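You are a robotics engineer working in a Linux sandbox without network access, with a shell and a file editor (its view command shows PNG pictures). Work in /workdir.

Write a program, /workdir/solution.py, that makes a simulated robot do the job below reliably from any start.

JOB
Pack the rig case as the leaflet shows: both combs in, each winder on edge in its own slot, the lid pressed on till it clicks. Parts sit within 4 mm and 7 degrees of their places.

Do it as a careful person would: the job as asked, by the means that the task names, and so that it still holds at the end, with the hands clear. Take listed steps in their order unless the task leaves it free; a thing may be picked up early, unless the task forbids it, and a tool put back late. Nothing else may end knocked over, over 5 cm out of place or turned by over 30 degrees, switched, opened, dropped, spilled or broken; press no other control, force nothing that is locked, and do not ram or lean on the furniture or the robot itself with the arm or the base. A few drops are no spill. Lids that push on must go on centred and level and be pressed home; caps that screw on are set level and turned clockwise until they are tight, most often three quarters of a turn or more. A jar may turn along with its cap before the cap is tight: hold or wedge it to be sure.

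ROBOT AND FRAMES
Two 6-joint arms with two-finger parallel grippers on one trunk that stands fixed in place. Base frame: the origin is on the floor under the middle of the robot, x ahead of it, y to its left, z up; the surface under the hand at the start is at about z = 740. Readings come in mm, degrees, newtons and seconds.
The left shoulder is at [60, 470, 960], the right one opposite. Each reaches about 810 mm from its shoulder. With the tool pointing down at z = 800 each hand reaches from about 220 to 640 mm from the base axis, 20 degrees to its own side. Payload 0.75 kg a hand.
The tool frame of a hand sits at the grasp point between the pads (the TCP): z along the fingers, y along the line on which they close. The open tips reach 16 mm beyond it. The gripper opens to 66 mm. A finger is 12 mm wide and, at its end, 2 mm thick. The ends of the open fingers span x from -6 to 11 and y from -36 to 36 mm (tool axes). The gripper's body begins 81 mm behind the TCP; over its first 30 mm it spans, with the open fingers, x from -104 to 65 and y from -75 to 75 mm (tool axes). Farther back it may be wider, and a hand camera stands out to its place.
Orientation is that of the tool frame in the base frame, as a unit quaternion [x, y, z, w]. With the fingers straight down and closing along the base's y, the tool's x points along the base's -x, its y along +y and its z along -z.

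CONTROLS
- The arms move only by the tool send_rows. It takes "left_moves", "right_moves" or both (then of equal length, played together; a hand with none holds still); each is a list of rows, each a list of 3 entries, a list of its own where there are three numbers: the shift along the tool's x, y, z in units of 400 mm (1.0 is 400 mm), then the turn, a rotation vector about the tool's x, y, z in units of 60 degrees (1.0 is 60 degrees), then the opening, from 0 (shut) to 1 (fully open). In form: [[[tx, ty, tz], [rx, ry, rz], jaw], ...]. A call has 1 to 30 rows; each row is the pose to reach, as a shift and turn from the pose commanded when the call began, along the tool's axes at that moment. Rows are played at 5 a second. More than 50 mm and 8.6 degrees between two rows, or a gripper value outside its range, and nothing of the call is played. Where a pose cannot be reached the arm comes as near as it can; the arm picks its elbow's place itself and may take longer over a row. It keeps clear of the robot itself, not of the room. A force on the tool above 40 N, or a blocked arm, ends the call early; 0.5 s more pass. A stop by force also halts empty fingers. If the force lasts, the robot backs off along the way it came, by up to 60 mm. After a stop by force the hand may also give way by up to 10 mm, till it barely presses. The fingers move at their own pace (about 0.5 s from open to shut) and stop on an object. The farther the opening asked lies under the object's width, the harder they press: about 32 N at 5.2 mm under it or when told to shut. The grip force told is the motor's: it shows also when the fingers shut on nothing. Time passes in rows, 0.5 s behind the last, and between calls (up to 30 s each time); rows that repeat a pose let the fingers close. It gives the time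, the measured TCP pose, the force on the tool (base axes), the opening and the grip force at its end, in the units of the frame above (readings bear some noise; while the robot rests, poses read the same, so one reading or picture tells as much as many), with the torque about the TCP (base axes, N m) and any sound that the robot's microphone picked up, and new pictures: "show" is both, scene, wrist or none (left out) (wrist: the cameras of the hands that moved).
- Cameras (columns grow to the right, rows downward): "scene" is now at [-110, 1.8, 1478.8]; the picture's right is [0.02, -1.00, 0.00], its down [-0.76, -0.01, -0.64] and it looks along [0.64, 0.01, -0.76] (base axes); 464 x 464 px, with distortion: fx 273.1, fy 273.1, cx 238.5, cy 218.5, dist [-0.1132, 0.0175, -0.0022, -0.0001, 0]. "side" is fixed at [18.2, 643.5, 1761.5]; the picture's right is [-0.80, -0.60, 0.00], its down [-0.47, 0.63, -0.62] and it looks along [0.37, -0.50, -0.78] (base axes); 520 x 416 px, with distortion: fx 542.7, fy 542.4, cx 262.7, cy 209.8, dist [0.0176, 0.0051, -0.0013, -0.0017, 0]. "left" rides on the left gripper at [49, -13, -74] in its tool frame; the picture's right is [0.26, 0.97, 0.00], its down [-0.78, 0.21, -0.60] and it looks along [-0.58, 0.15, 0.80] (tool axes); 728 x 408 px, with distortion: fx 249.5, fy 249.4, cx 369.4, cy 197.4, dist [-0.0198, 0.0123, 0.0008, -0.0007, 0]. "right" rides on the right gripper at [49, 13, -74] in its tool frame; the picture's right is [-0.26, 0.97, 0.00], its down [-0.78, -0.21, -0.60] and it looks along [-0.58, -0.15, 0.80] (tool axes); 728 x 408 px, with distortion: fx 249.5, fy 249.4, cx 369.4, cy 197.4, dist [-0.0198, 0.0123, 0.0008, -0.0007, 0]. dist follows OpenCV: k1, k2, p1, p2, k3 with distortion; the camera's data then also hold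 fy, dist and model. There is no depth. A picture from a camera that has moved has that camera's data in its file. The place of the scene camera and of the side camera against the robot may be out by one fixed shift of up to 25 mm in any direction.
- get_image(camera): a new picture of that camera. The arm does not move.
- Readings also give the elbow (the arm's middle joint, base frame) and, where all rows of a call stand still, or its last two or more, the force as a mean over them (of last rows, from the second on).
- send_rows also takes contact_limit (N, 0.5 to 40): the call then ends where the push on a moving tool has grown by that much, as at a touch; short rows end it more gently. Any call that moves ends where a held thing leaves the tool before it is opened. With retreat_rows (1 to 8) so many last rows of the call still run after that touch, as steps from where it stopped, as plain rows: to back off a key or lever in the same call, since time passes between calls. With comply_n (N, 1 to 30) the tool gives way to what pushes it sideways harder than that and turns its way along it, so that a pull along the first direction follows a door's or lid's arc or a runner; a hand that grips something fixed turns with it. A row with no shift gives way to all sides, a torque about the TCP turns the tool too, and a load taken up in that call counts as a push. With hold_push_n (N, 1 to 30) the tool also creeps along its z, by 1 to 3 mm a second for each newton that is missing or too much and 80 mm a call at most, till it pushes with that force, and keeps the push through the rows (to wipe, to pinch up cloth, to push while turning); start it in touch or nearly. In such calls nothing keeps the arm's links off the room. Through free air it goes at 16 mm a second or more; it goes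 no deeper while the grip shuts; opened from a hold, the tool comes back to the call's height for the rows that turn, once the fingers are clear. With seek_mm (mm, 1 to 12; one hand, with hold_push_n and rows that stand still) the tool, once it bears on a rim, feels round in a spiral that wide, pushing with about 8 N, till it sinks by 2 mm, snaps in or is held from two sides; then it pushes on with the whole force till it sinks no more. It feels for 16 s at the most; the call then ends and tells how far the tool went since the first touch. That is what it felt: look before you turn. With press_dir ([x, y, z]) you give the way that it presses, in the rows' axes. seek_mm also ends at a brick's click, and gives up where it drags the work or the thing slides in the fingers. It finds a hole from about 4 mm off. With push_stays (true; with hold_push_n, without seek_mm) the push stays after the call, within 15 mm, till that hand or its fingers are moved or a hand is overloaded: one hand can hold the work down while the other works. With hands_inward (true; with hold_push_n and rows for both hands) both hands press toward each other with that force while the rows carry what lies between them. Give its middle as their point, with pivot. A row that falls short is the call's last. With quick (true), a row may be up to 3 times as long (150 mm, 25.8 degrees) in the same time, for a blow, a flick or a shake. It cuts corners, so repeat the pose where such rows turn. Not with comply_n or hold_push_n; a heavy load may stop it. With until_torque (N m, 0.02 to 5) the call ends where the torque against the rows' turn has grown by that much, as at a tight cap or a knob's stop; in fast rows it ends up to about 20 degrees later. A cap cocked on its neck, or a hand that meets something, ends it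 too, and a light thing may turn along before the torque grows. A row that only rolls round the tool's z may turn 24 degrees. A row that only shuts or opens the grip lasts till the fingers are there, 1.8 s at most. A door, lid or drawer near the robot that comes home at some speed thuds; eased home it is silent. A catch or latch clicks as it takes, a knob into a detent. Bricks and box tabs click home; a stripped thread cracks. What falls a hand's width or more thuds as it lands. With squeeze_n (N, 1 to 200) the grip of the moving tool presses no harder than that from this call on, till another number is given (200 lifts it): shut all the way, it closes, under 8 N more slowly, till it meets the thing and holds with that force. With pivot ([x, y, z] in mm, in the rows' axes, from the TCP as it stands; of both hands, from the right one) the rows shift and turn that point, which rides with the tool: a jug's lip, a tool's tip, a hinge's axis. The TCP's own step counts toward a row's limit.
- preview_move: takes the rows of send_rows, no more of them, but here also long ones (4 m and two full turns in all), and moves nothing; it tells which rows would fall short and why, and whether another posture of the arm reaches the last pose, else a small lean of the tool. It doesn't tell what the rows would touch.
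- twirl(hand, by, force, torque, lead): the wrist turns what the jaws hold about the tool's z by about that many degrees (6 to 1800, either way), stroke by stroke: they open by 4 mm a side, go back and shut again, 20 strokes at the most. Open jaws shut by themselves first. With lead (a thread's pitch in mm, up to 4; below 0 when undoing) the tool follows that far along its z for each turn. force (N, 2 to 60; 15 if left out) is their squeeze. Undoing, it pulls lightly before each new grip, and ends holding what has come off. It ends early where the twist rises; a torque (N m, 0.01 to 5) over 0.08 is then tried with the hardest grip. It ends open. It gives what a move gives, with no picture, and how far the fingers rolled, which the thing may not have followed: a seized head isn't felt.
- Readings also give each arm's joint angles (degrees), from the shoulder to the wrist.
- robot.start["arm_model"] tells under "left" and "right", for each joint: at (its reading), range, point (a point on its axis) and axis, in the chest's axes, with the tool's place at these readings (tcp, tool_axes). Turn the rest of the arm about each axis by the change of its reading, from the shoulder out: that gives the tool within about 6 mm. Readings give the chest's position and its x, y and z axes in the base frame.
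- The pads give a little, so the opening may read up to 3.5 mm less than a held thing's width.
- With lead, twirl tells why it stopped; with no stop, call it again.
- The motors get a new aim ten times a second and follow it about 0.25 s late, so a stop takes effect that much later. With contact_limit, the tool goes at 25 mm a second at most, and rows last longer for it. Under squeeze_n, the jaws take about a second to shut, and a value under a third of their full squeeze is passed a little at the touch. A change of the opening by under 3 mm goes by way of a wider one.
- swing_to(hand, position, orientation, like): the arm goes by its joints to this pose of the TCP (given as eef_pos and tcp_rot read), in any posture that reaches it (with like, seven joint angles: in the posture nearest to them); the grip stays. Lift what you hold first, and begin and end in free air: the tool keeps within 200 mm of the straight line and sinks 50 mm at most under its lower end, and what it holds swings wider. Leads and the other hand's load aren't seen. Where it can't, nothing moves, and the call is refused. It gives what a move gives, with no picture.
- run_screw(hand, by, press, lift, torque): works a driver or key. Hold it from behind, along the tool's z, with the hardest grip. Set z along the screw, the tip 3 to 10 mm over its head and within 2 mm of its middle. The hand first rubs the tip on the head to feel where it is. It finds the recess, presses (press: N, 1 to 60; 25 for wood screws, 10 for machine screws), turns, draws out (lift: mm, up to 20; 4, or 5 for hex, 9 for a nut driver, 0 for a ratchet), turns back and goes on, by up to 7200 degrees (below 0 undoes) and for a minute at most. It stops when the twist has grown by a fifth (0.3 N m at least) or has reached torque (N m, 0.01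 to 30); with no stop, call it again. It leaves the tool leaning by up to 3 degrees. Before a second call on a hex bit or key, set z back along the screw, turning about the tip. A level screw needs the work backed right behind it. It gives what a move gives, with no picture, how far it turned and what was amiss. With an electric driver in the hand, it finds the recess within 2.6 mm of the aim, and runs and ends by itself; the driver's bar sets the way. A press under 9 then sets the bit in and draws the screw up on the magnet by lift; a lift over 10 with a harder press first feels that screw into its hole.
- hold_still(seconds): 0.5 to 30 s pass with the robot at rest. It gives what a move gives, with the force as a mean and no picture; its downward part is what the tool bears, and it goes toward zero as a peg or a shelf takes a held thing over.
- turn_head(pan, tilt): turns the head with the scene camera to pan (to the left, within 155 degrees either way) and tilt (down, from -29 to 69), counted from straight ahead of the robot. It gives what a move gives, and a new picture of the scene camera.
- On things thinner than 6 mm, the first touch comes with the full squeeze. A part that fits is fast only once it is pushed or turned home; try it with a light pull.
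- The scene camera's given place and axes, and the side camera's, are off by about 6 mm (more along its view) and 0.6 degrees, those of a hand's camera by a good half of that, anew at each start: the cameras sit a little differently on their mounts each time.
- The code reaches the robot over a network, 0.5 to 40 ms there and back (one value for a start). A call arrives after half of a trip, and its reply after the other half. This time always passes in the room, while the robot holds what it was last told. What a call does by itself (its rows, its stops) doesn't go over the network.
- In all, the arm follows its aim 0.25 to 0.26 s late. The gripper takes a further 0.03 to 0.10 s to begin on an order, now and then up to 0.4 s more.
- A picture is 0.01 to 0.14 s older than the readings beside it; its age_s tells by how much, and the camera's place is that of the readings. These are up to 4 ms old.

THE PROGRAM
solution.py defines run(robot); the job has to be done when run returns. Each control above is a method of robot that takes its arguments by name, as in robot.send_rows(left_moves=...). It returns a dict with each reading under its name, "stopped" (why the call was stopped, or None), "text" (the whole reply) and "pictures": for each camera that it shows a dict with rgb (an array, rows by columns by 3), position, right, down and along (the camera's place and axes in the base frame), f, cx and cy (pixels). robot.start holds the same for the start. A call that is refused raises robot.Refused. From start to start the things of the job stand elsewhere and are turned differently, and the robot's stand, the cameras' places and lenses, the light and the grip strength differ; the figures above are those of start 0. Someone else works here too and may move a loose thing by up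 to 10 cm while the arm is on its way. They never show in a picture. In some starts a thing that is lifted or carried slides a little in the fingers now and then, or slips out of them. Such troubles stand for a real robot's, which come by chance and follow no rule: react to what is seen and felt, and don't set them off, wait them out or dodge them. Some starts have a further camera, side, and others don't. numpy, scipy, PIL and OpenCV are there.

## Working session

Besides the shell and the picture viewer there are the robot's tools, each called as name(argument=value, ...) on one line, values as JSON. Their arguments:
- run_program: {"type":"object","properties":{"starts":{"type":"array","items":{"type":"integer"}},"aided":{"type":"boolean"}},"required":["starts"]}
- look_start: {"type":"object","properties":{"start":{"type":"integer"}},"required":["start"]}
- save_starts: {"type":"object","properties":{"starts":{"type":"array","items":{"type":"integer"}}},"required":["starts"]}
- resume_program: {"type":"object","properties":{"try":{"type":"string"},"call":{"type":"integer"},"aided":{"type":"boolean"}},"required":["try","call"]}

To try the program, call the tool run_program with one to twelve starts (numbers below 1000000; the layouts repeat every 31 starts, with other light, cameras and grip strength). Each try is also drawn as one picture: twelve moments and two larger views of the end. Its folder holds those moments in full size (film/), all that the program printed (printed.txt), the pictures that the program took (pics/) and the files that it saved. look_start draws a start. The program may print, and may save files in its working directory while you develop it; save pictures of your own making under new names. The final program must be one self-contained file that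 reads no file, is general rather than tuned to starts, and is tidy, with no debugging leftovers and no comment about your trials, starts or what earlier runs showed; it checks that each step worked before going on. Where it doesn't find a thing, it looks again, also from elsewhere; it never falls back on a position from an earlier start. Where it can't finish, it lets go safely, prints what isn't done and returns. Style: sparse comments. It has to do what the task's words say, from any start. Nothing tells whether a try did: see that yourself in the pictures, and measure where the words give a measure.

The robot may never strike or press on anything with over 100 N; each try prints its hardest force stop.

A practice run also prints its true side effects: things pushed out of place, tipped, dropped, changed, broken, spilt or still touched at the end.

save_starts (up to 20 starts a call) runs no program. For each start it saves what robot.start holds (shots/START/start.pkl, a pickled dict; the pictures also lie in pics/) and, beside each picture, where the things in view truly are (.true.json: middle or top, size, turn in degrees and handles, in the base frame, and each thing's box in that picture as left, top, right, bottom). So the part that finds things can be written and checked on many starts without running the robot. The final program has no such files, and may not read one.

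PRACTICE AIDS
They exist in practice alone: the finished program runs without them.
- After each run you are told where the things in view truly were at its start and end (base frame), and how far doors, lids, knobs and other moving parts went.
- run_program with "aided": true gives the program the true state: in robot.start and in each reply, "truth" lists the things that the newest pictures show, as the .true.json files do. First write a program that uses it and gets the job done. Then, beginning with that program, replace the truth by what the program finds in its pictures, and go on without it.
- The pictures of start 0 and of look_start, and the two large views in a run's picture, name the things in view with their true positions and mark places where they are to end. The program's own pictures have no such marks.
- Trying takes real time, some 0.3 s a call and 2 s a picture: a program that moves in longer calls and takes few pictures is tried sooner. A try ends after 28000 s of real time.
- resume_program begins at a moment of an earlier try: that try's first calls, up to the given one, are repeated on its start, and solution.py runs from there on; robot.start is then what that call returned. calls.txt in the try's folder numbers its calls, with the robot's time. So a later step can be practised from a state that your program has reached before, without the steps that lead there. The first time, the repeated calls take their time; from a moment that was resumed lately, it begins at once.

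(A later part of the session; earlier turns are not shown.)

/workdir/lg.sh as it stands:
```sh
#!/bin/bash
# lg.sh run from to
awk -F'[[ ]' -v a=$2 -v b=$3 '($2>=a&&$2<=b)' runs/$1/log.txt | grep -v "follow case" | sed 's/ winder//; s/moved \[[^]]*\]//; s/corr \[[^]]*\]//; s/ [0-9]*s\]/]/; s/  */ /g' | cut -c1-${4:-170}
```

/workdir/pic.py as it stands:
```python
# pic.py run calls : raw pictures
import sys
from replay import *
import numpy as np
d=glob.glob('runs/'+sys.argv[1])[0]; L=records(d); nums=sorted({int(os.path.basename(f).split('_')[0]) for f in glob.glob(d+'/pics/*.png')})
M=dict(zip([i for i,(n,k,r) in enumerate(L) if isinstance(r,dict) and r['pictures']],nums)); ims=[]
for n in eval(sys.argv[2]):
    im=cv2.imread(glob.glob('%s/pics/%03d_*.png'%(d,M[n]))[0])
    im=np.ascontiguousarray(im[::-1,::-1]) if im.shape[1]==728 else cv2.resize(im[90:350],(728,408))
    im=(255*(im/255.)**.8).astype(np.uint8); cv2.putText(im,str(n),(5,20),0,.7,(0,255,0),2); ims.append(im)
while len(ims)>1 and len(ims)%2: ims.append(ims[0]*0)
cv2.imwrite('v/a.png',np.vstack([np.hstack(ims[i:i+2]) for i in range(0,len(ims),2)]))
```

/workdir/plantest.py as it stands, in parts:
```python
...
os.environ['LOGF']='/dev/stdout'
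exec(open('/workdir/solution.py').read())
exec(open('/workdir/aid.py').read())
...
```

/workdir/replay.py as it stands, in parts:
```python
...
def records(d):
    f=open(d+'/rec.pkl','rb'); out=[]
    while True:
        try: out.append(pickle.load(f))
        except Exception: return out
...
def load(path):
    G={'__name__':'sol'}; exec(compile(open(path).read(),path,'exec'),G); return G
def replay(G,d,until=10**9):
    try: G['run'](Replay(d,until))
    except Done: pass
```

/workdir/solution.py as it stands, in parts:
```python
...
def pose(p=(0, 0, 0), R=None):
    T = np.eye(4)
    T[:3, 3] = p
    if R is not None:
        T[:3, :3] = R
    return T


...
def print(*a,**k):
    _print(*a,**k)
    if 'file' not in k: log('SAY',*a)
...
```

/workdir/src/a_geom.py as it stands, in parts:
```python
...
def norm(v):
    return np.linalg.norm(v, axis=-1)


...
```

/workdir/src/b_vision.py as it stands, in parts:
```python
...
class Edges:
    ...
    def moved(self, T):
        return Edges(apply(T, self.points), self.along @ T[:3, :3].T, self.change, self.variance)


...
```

View /workdir/v/a.png

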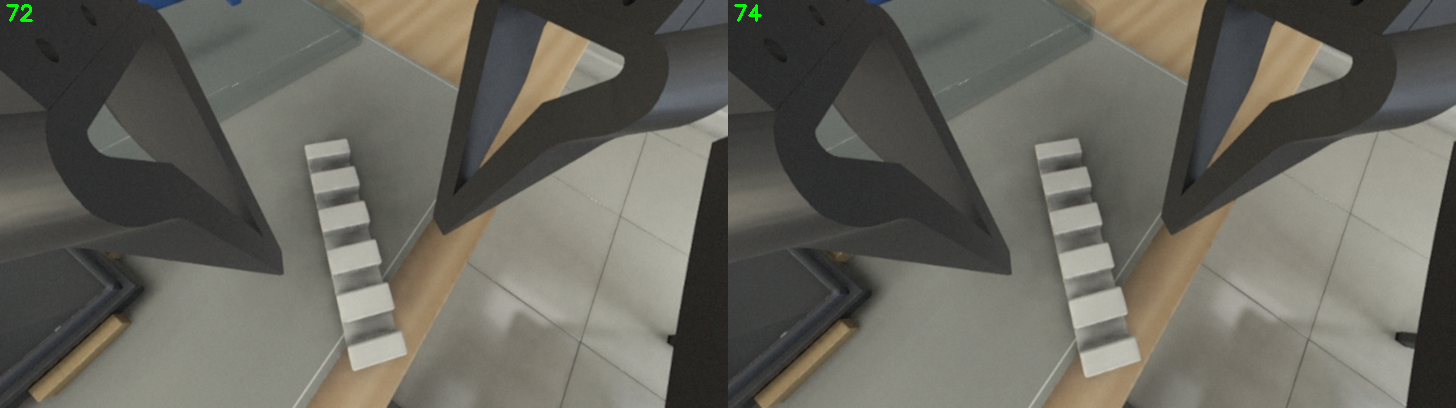

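```bash
cd /workdir && ./lg.sh 014_start23 592 622 150 | grep -v "look\|follow comb\|confirm" ; echo; ./lg.sh 014_start24 555 584 150 | grep -v "look\|follow comb\|confirm"; echo;  ./lg.sh 014_start23 116 140 150 | grep -v "look\|confirm"; echo;  ./lg.sh 014_start2 124 136 150 | grep -v "look\|confirm"; grep -h "grasp off" -B3 runs/014_start2[678]/log.txt | grep -A1 "follow lid" | cut -c1-150
```

```text
[592] PLAN lid at [-61.2 -347.9 24.8] right home cost 0.25 face 0 pad [0. 0. 16.2] pitch 32.0 skew [0. 0. 0.] goal [-0.1 -0.2 43.1] lean 0.03
[594] follow lid True 667 0.89 est-true [-0.1 -0.5 -0.2] yaw 0.0 tilt 0.2/0
[598] follow lid True 569 0.83 est-true [0.1 -0.7 -0.1] yaw -0.1 tilt 0.1/0
[599] grasp off [0.4 0.1 -0.1 -0.1 0.2 0.1]
[601] SAY lid: slipped out of the fingers
[607] identify lid 0.80
[607] PLAN lid at [-62.4 -346.4 24.4] right home cost 1.25 face 0 pad [0. 0. 16.2] pitch 32.0 skew [5. -0. 0.] goal [-0.1 -0.2 43.1] lean 0.03
[610] follow lid True 709 0.89 est-true [-0.4 -0.2 0. ] yaw -0.3 tilt 0.1/0
[614] follow lid True 519 0.76 est-true [-0.7 0.3 0.8] yaw -0.4 tilt 0.5/0
[615] grasp off [-0.2 -0.1 0.3 -0. -1.4 0.2]
[618] follow lid True 462 0.82 est-true [-0.5 -1. 0.4] yaw 0.0 tilt 3.4/3
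[618] held [-2. -1. -0.]
[620] follow lid True 516 0.85 est-true [-1. -0.2 0.4] yaw -0.2 tilt 0.4/0
[621] aligned off [-3. -1.8 16.5 -0.7 0.7 0.1]
[622] follow lid True 498 0.81 est-true [-0.3 -1.2 0.3] yaw -0.2 tilt 0.9/1
[622] p 0.0 f 2.0 w 0 off [-2.8 -1.7 16.2 -0.6 0.7 0. ]

[555] PLAN lid at [23.7 -242.3 25.2] right home cost 0.1 face 0 pad [0. 0. 16.2] pitch 24.0 skew [0. 0. 0.] goal [0.1 0.3 43. ] lean 0.07
[558] follow lid True 583 0.83 est-true [-0.2 -0.4 -0.1] yaw -0.4 tilt 0.0/0
[562] follow lid True 560 0.81 est-true [0. -0.4 0.2] yaw -0.3 tilt 0.2/0
[563] grasp off [-0.6 -0.7 0.1 0. -0.2 0.2]
[565] SAY lid: slipped out of the fingers
[571] identify lid 0.74
[571] PLAN lid at [19.3 -242.4 25. ] right home cost 0.19 face 0 pad [0. 0. 16.2] pitch 16.0 skew [0. 0. 0.] goal [0.1 0.3 43. ] lean 0.07
[574] follow lid True 578 0.86 est-true [-0. -0.4 -0.3] yaw -0.5 tilt 0.3/0
[578] follow lid True 552 0.85 est-true [-0.1 -0.4 0.4] yaw -0.3 tilt 0.3/0
[579] grasp off [0.8 -0.5 -0.2 -0.1 0.2 0.3]
[582] follow lid True 443 0.82 est-true [-0.6 0. -0.1] yaw -0.1 tilt 0.3/1
[582] held [-0. 0. 0.]
[584] follow lid True 470 0.83 est-true [-0.2 0.2 0.8] yaw -0.1 tilt 0.3/0

[116] SAY comb: slipped out of the fingers
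[122] identify comb 0.69
[127] follow comb True 339 0.87 est-true [0. 0.1 0.5] yaw -0.2 tilt 0.1/0
[127] PLAN comb at [21.4 -68.3 18.6] right home cost 1.84 face 0 pad [-13. 0. 1.5] pitch 32.0 skew [0. 0. 0.] goal [-0. -69. 12.5] lean 0.06
[130] follow comb True 126 0.73 est-true [-0.4 0.1 0.1] yaw 0.1 tilt 8.6/9
[130] PLAN comb at [-4.4 -67.9 23.1] right home cost 1.63 face 0 pad [-13. 0. 1.5] pitch 32.0 skew [0. 0. 0.] goal [-0. -69. 12.5] lean 0.06
[132] follow comb True 282 0.96 est-true [-0.5 0.2 0. ] yaw 0.2 tilt 8.4/9
[136] follow comb True 313 0.91 est-true [-0.5 0.1 -0.1] yaw 0.1 tilt 8.2/9
[137] grasp off [0. 0.4 0.2 -0.4 -0.3 -0. ]
[140] follow comb True 72 0.51 est-true [-0.6 -0.3 0.5] yaw 0.4 tilt 8.2/9
[140] held [-0. -0. -0.]

[124] identify comb 0.78
[128] follow comb True 271 0.93 est-true [-0.4 -0.5 0.4] yaw 0.3 tilt 0.1/0
[131] PLAN comb at [121.9 22.4 8.8] right home cost 3.93 face 0 pad [-13. 0. 1.5] pitch 24.0 skew [-0. -0. -8.] goal [-0.4 -68.9 12.6] lean 0.01
[134] follow comb True 284 1.0 est-true [0.1 0.3 0.7] yaw -0.2 tilt 0.2/0
[549 825s] follow lid True 509 0.79 moved [0.5 -0.5 -2.4 -0.1 1. -0.1] est-true [0.3 -0.5 -0.4] yaw 0.5 tilt 0.3/0
[553 830s] look right   n 104 share 0.95 corr [0. -0. 0. 0. -0. 0.] w 27.6
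[553 830s] follow lid True 515 0.74 moved [0.1 -0.2 0.3 -0. -0.1 -0. ] est-true [0.3 -0.6 -0.1] yaw 0.5 tilt 0.4/0
[554 831s]  grasp off [0.3 0.1 -0. -0. 0.7 0.2]
--
[608 978s] follow lid True 724 0.83 moved [0.6 0.1 -0.1 0.1 0.4 0. ] est-true [0.7 -0.7 -0.3] yaw 0.2 tilt 0.1/0
[612 983s] look right   n 252 share 0.97 corr [-0.1 0. -0.1 0. -0. -0. ] w 28.1
[612 983s] follow lid True 468 0.84 moved [-0.2 -0.1 0.1 0.1 -0.1 -0.2] est-true [0.5 -0.7 -0.2] yaw 0.1 tilt 0.2/0
[613 984s]  grasp off [0.2 -0.8 0.1 -0.3 -0.2 -0.3]
--
[541 827s] follow lid True 581 0.89 moved [0.3 -0.2 -1.7 0.4 -0. 0.1] est-true [0.3 -0.5 -1.1] yaw -0.2 tilt 0.1/0
[545 832s] look right   n 57 share 1.0 corr [-0. -0.3 0.1 -0. 0. 0. ] w 27.9
[545 832s] follow lid True 579 0.85 moved [0.1 0.1 0.9 -0.1 -0. 0.1] est-true [0.4 -0.4 -0.1] yaw -0.1 tilt 0.1/0
[546 833s]  grasp off [0.6 0.4 0.6 -0.1 -0. -0.1]
```

```bash
cd /workdir && export OMP_NUM_THREADS=1; ./lg.sh 014_start27 380 436 150 | grep -v "look\|follow comb\|confirm"; echo; ./lg.sh 014_start2 456 516 150 | grep -v "look\|follow comb\|confirm"; cat > snap.py <<'E'
# snap.py run call : pickles the cell's things and leaflet as they were at that call
import sys
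from replay import *
d='runs/'+sys.argv[1]; G=load(d+'/solution.py'); C=[]
init=G['Cell'].__init__
def f(s,*a): init(s,*a); C.append(s)
G['Cell'].__init__=f
replay(G,d,int(sys.argv[2])); c=C[0]
pickle.dump(dict(leaflet=c.leaflet[1],things=[(t.pose,t.packed) for t in c.things],arms=[{k:v for k,v in a.__dict__.items() if k not in ('kin','load')} for a in c.arms]),open('/tmp/snap_%s_%s.pkl'%tuple(sys.argv[1:3]),'wb'))
print('leaflet',c.leaflet[1][:3,3].round(),G['heading'](c.leaflet[1][:3,0]))
for t in c.things:
    if not t.packed and t.pose is not None: print(t.name,t.pose[:3,3].round(1),t.pose[:3,0].round(2),t.pose[:3,2].round(2))
E
python3 snap.py 014_start3 418 & python3 snap.py 014_start2 505; wait
```

```text
[380] p 6.6 f 4.3 w 2 off [0.8 -0.7 0.8 1. -0.8 -0.5]
[383] follow short yellow True 67 0.78 est-true [1.3 -0. 1. ] yaw -0.2 tilt 4.3/0
[383] released off [1.2 -0.6 0.8 0.5 -0.1 -1.7]
[383] PLAN short red at [-202.6 70.8 -6.1] right drag cost 24.61 face 1 pad [4. -0.3 10.2] pitch 9.49 skew [0. 0. 0.] goal [-210.6 70.8 -7.5] lean 90.
[385] follow short red True 89 0.91 est-true [0. 0.2 -0.3] yaw 0.1 tilt 90.8/90
[387] touch off [-0.1 -1.3 -14.8 -0.3 0.1 -0. ]
[389] follow short red True 96 0.96 est-true [-0.3 0.1 -0.2] yaw -0.3 tilt 89.7/90
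[389] dragged off [3.3 1.3 0.3 -1.1 0.3 0.1]
[389] PLAN short red at [-207.3 72.1 -7.2] left pass cost 40.78 face 1 pad [-24. 0. 2.9] pitch 16.0 skew [-5. -0. -0.] goal [-178.9 6. 85. ] lean 45.0
[393] follow short red True 72 0.62 est-true [-0.2 -0.2 0. ] yaw -0.7 tilt 90.0/90
[397] follow short red True 110 0.85 est-true [0.1 -0.6 -0.7] yaw -0.6 tilt 89.4/90
[399] grasp off [-2.6 2.8 -6.3 1.1 1.8 -0.5]
[400] SAY short red: the fingers missed it
[411] PLAN short red at [-206.9 71.4 -7.7] left pass cost 44.81 face 1 pad [-24. 0. 1.8] pitch -0.0 skew [-5. 0. 0.] goal [-178.9 6. 85. ] lean 45.0
[414] follow short red True 60 0.59 est-true [-0.5 -0.5 -0.2] yaw -0.2 tilt 89.6/90
[414] PLAN short red at [-200.5 73.5 -7.2] left drag cost 15.11 face 1 pad [-0.2 0.1 9.4] pitch -1.36 skew [0. 0. 0.] goal [-212.5 73.5 -7.5] lean 90.
[417] follow short red True 92 0.83 est-true [-0.5 -1.1 0.4] yaw -0.0 tilt 89.7/90
[419] touch off [-1.4 0.2 -12.8 0.2 0. -0.1]
[421] follow short red True 89 0.77 est-true [0.2 -0.8 -0.6] yaw -0.8 tilt 91.0/90
[421] dragged off [2.7 -3.3 -0.1 0.9 -1. -0.6]
[421] PLAN short red at [-209.8 70.2 -7.6] left pass cost 22.99 face 1 pad [24. -0. 2.4] pitch -8.0 skew [-5. 0. -0.] goal [-178.9 6. 85. ] lean 45.0
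[424] follow short red True 110 0.94 est-true [-0.2 -0.5 0.1] yaw -0.2 tilt 90.7/90
[428] follow short red True 91 0.59 est-true [-0.2 -1.2 -0.3] yaw -0.4 tilt 89.9/90
[429] grasp off [-0.2 -0. -0.3 -1. 0.2 -0.7]
[432] follow short red True 83 0.7 est-true [-0.7 -0.2 -0.9] yaw 0.8 tilt 94.7/90
[432] held [0. 0. 0.]
[434] follow short red True 68 0.59 est-true [0.2 -0.7 0.7] yaw 0.0 tilt 44.7/40
[434] PLAN short red at [-177.8 7.3 85.7] right home cost 1.49 face 0 pad [-12. 0. 8.] pitch 32.0 skew [0. 0. 0.] goal [25.7 -69. 22. ] lean 2.13
[436] follow short red True 47 1.0 est-true [-0.8 -0. 0.5] yaw -0.5 tilt 44.5/40

[458] follow short green True 81 0.89 est-true [0.4 -0.4 0.3] yaw 0.4 tilt 1.7/0
[458] released off [0. 0.2 0.4 1. -1.1 0.5]
[458] PLAN short blue at [163.8 351.6 -2.6] left pass cost 60.11 face 1 pad [-12. 0. 3.8] pitch 48.0 skew [-0. -0. -48.] goal [-107.1 139.3 85. ] lean
[462] follow short blue True 111 0.93 est-true [0.7 0. -0.3] yaw -0.4 tilt 79.3/101
[463] REFUSED send_rows 1.0900063885489422 is not a number from 0 to 1
[463] SAY short blue: 1.0900063885489422 is not a number from 0 to 1
[464] REFUSED send_rows 1.0900063885489422 is not a number from 0 to 1
[476] PLAN short blue at [163.7 351. -1.3] left drag cost 62.0 face 1 pad [0.2 0.3 11.4] pitch -40.97 skew [0. 0. 0.] goal [173.7 351. -7.5] lean 90.0
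[478] follow short blue True 119 0.92 est-true [0.7 0.4 0.2] yaw -0.4 tilt 79.2/101
[480] touch off [0. 0.3 -12.6 -0.2 -0. -0.2]
[482] follow short blue False 52 0.37 est-true [9.7 1. -6.5] yaw 1.6 tilt 90.0/119
[482] SAY short blue: did not slide as meant
[487] identify short blue 0.56
[505] PLAN short blue at [166.4 352. -6.1] left drag cost 60.94 face 1 pad [1.1 3.8 10.7] pitch 53.4 skew [0. 0. 0.] goal [176.4 352. -7.5] lean 90.0
[509] follow short blue True 67 0.93 est-true [-0. 0.2 -4.2] yaw 0.6 tilt 63.7/119
[511] touch off [0.5 -0.6 -7.7 -0.4 -0.5 0. ]
[513] follow short blue True 70 0.86 est-true [0.3 1.6 -5.3] yaw -0.3 tilt 90.0/120
[513] dragged off [-12.1 -0.5 1.2 0. -0. 2.4]
[513] PLAN short blue at [164.3 351.6 -6.3] left pass cost 50.64 face 1 pad [0. 0. 3.8] pitch -40.0 skew [-0. -0. -40.] goal [-107.1 139.3 85. ] lean 
[516] follow short blue False 35 0.34 est-true [0.3 1.6 -5.3] yaw -0.3 tilt 90.0/120
[516] SAY short blue: not where it was
comb: does not sit right
leaflet [210. -38. -12.] 9.671887337212718
short orange winder [ -1. -69.  22.] [-0.  1. -0.] [-0.04  0.    1.  ]
short green winder [159.8  60.3  -7.1] [ 0.14  0.99 -0.02] [ 0.99 -0.14 -0.01]
short blue winder [-182.   234.4   14.8] [ 0.94 -0.35  0.  ] [-0. -0.  1.]
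lid [ -67.9 -294.4   24.9] [-0.81  0.59 -0.  ] [-0.  0.  1.]
comb: does not sit right
comb: slipped out of the fingers
short blue winder: 1.0900063885489422 is not a number from 0 to 1
short blue winder: did not slide as meant
leaflet [196. -82. -12.] 1.009689217968792
short blue winder [166.4 352.   -6.1] [ 0.48  0.87 -0.15] [-0.76  0.49  0.43]
lid [ -26.4 -289.4   25. ] [-0.93  0.36  0.  ] [0. 0. 1.]
```

```bash
cd /workdir && export OMP_NUM_THREADS=1; python3 pic.py 014_start2 "(462,478,482,513)"; python3 - <<'E'
import sys; sys.path.insert(0,'/workdir')
from replay import *
for s in (2,3,24,26):
    L=records(f'runs/014_start{s}')
    x=[t for n,k,r in L if isinstance(r,dict) for t in r.get('truth',[]) if 'leaflet' in t['name']]
    print(s,x[:1],x[-1:])
E
```

```text
2 [{'name': 'case leaflet', 'centre': [799.0, -237.0, 873.0], 'size': [420.0, 193.0, 265.0], 'yaw': -89.0, 'tilt': 0, 'foot_top_z': [740.0, 1005.0]}] [{'name': 'case leaflet', 'centre': [799.0, -237.0, 873.0], 'size': [420.0, 193.0, 265.0], 'yaw': -89.0, 'tilt': 0, 'foot_top_z': [740.0, 1005.0]}]
3 [{'name': 'case leaflet', 'centre': [812.0, 24.0, 873.0], 'size': [420.0, 193.0, 265.0], 'yaw': -80.0, 'tilt': 0, 'foot_top_z': [740.0, 1005.0]}] [{'name': 'case leaflet', 'centre': [812.0, 24.0, 873.0], 'size': [420.0, 193.0, 265.0], 'yaw': -80.0, 'tilt': 0, 'foot_top_z': [740.0, 1005.0]}]
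24 [{'name': 'case leaflet', 'centre': [799.0, -66.0, 873.0], 'size': [420.0, 193.0, 265.0], 'yaw': -85.0, 'tilt': 0, 'foot_top_z': [740.0, 1005.0]}] [{'name': 'case leaflet', 'centre': [799.0, -66.0, 873.0], 'size': [420.0, 193.0, 265.0], 'yaw': -85.0, 'tilt': 0, 'foot_top_z': [740.0, 1005.0]}]
26 [{'name': 'case leaflet', 'centre': [815.0, -124.0, 873.0], 'size': [420.0, 193.0, 265.0], 'yaw': -91.0, 'tilt': 0, 'foot_top_z': [740.0, 1005.0]}] [{'name': 'case leaflet', 'centre': [831.0, -125.0, 873.0], 'size': [420.0, 193.0, 265.0], 'yaw': -88.0, 'tilt': 0, 'foot_top_z': [740.0, 1005.0]}]
```

View /workdir/v/a.png

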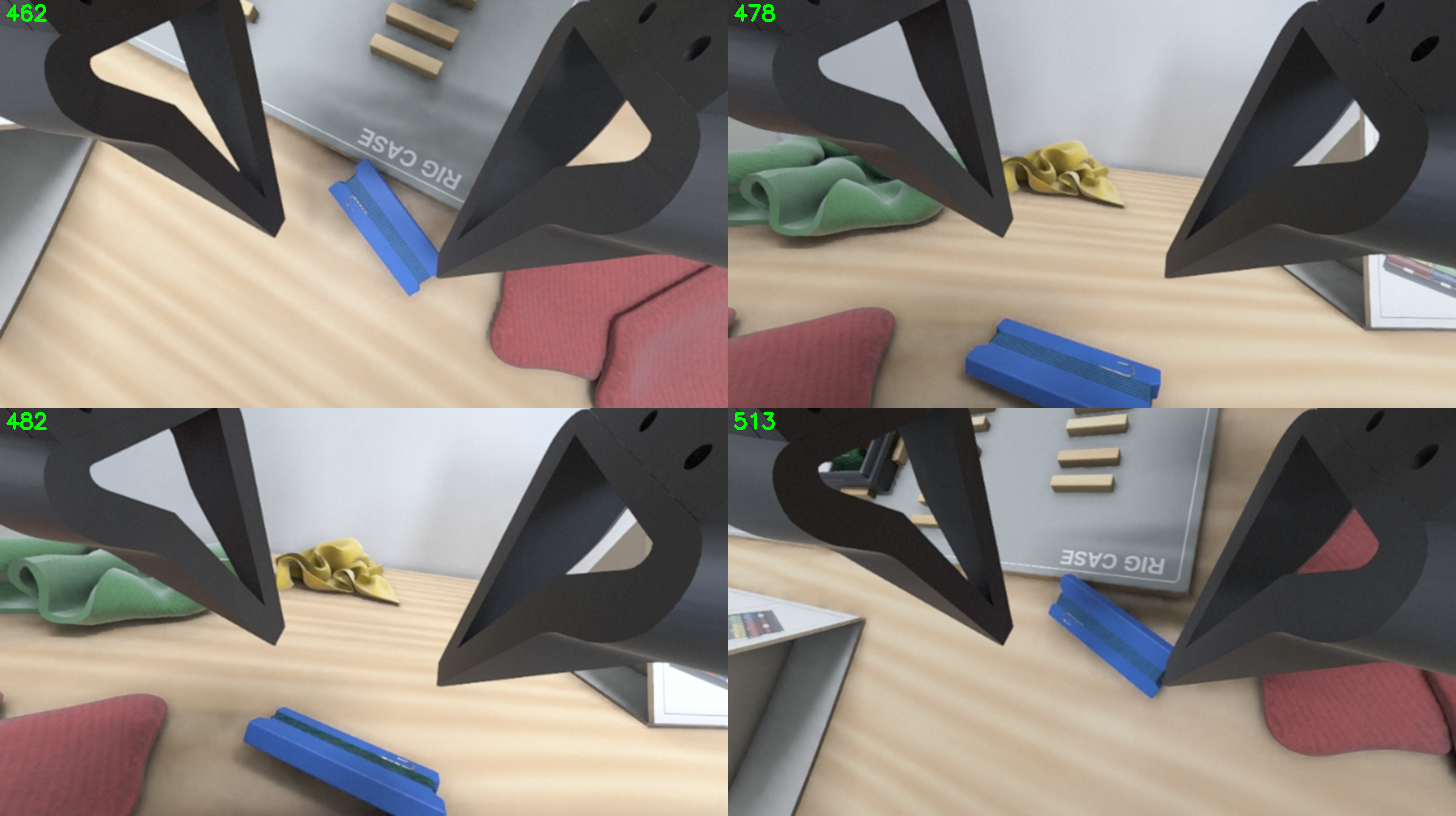

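```bash
cd /workdir && export OMP_NUM_THREADS=1; cat > moved.py <<'E'
# moved.py runglob : other things that moved (aided runs)
import sys; from replay import *
import numpy as np
for d in sorted(glob.glob('runs/'+sys.argv[1])):
    last={}
    for i,(n,k,r) in enumerate(records(d)):
        for t in (r.get('truth',[]) if isinstance(r,dict) and r['pictures'] else []):
            if 'centre' in t and 'yaw' in t and not any(w in t['name'] for w in ('winder','comb','lid')):
                c=np.array(t['centre'])
                if t['name'] in last and np.linalg.norm(c-last[t['name']][1])>2.5: print(d,t['name'],last[t['name']],i,c)
                last[t['name']]=i,c
E
python3 moved.py "01[24]*"; python3 snap.py 014_start26 40 | head -1; grep PLAN runs/014_start26/log.txt | tail -8 | cut -c1-170
```

```text
runs/014_start26 case leaflet (477, array([ 815., -124.,  873.])) 482 [ 831. -125.  873.]
leaflet [211.  32. -12.] -0.7106274420131207
[386 565s] PLAN short orange winder at [-45. 190.3 15.2] right home cost 0.04 face 0 pad [0. 0. 8.] pitch 24.0 skew [0. 0. 0.] goal [-0.7 -68.9 21.9] lean 0.11
[414 604s] PLAN short green winder at [123.1 183.1 15.7] left aside cost 20.23 face 0 pad [24. 0. 8.] pitch 40.0 skew [-20. -1.4 7.9] goal [-130. 180. 15.] lean 0.0
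[436 636s] PLAN short green winder at [-128.5 178.7 15.9] right home cost 0.03 face 0 pad [0. 0. 8.] pitch 16.0 skew [0. 0. 0.] goal [-26.6 -69.7 21.9] lean 0.11
[462 674s] PLAN short blue winder at [157.9 -26.6 -7.2] right drag cost 27.18 face 1 pad [-3.6 -0.4 11.3] pitch -31.29 skew [0. 0. 0.] goal [177.9 -66.6 -7.5] lean 90.0
[470 693s] PLAN short blue winder at [179.3 -62.1 -7.7] right pass cost 19.62 face 1 pad [-24. 0. 3.6] pitch 32.0 skew [0. 0. -24.] goal [-142.3 143.7 85. ] lean 45.0
[484 717s] PLAN short blue winder at [-141.5 145.5 83.7] left aside cost 5.95 face 2 pad [12. -0. 8.] pitch 16.0 skew [0. 0. 0.] goal [-145. 150. 15.] lean 0.0
[508 753s] PLAN short blue winder at [-144.9 150. 15.1] right home cost 0.25 face 2 pad [0. 0. 8.] pitch 8.0 skew [0. 0. 0.] goal [-52.3 -68.9 21.8] lean 0.11
[547 820s] PLAN lid at [54.7 -270. 27. ] right home cost 0.03 face 0 pad [0. 0. 16.2] pitch 16.0 skew [0. 0. 0.] goal [-0.1 -0.1 42.9] lean 0.01
```

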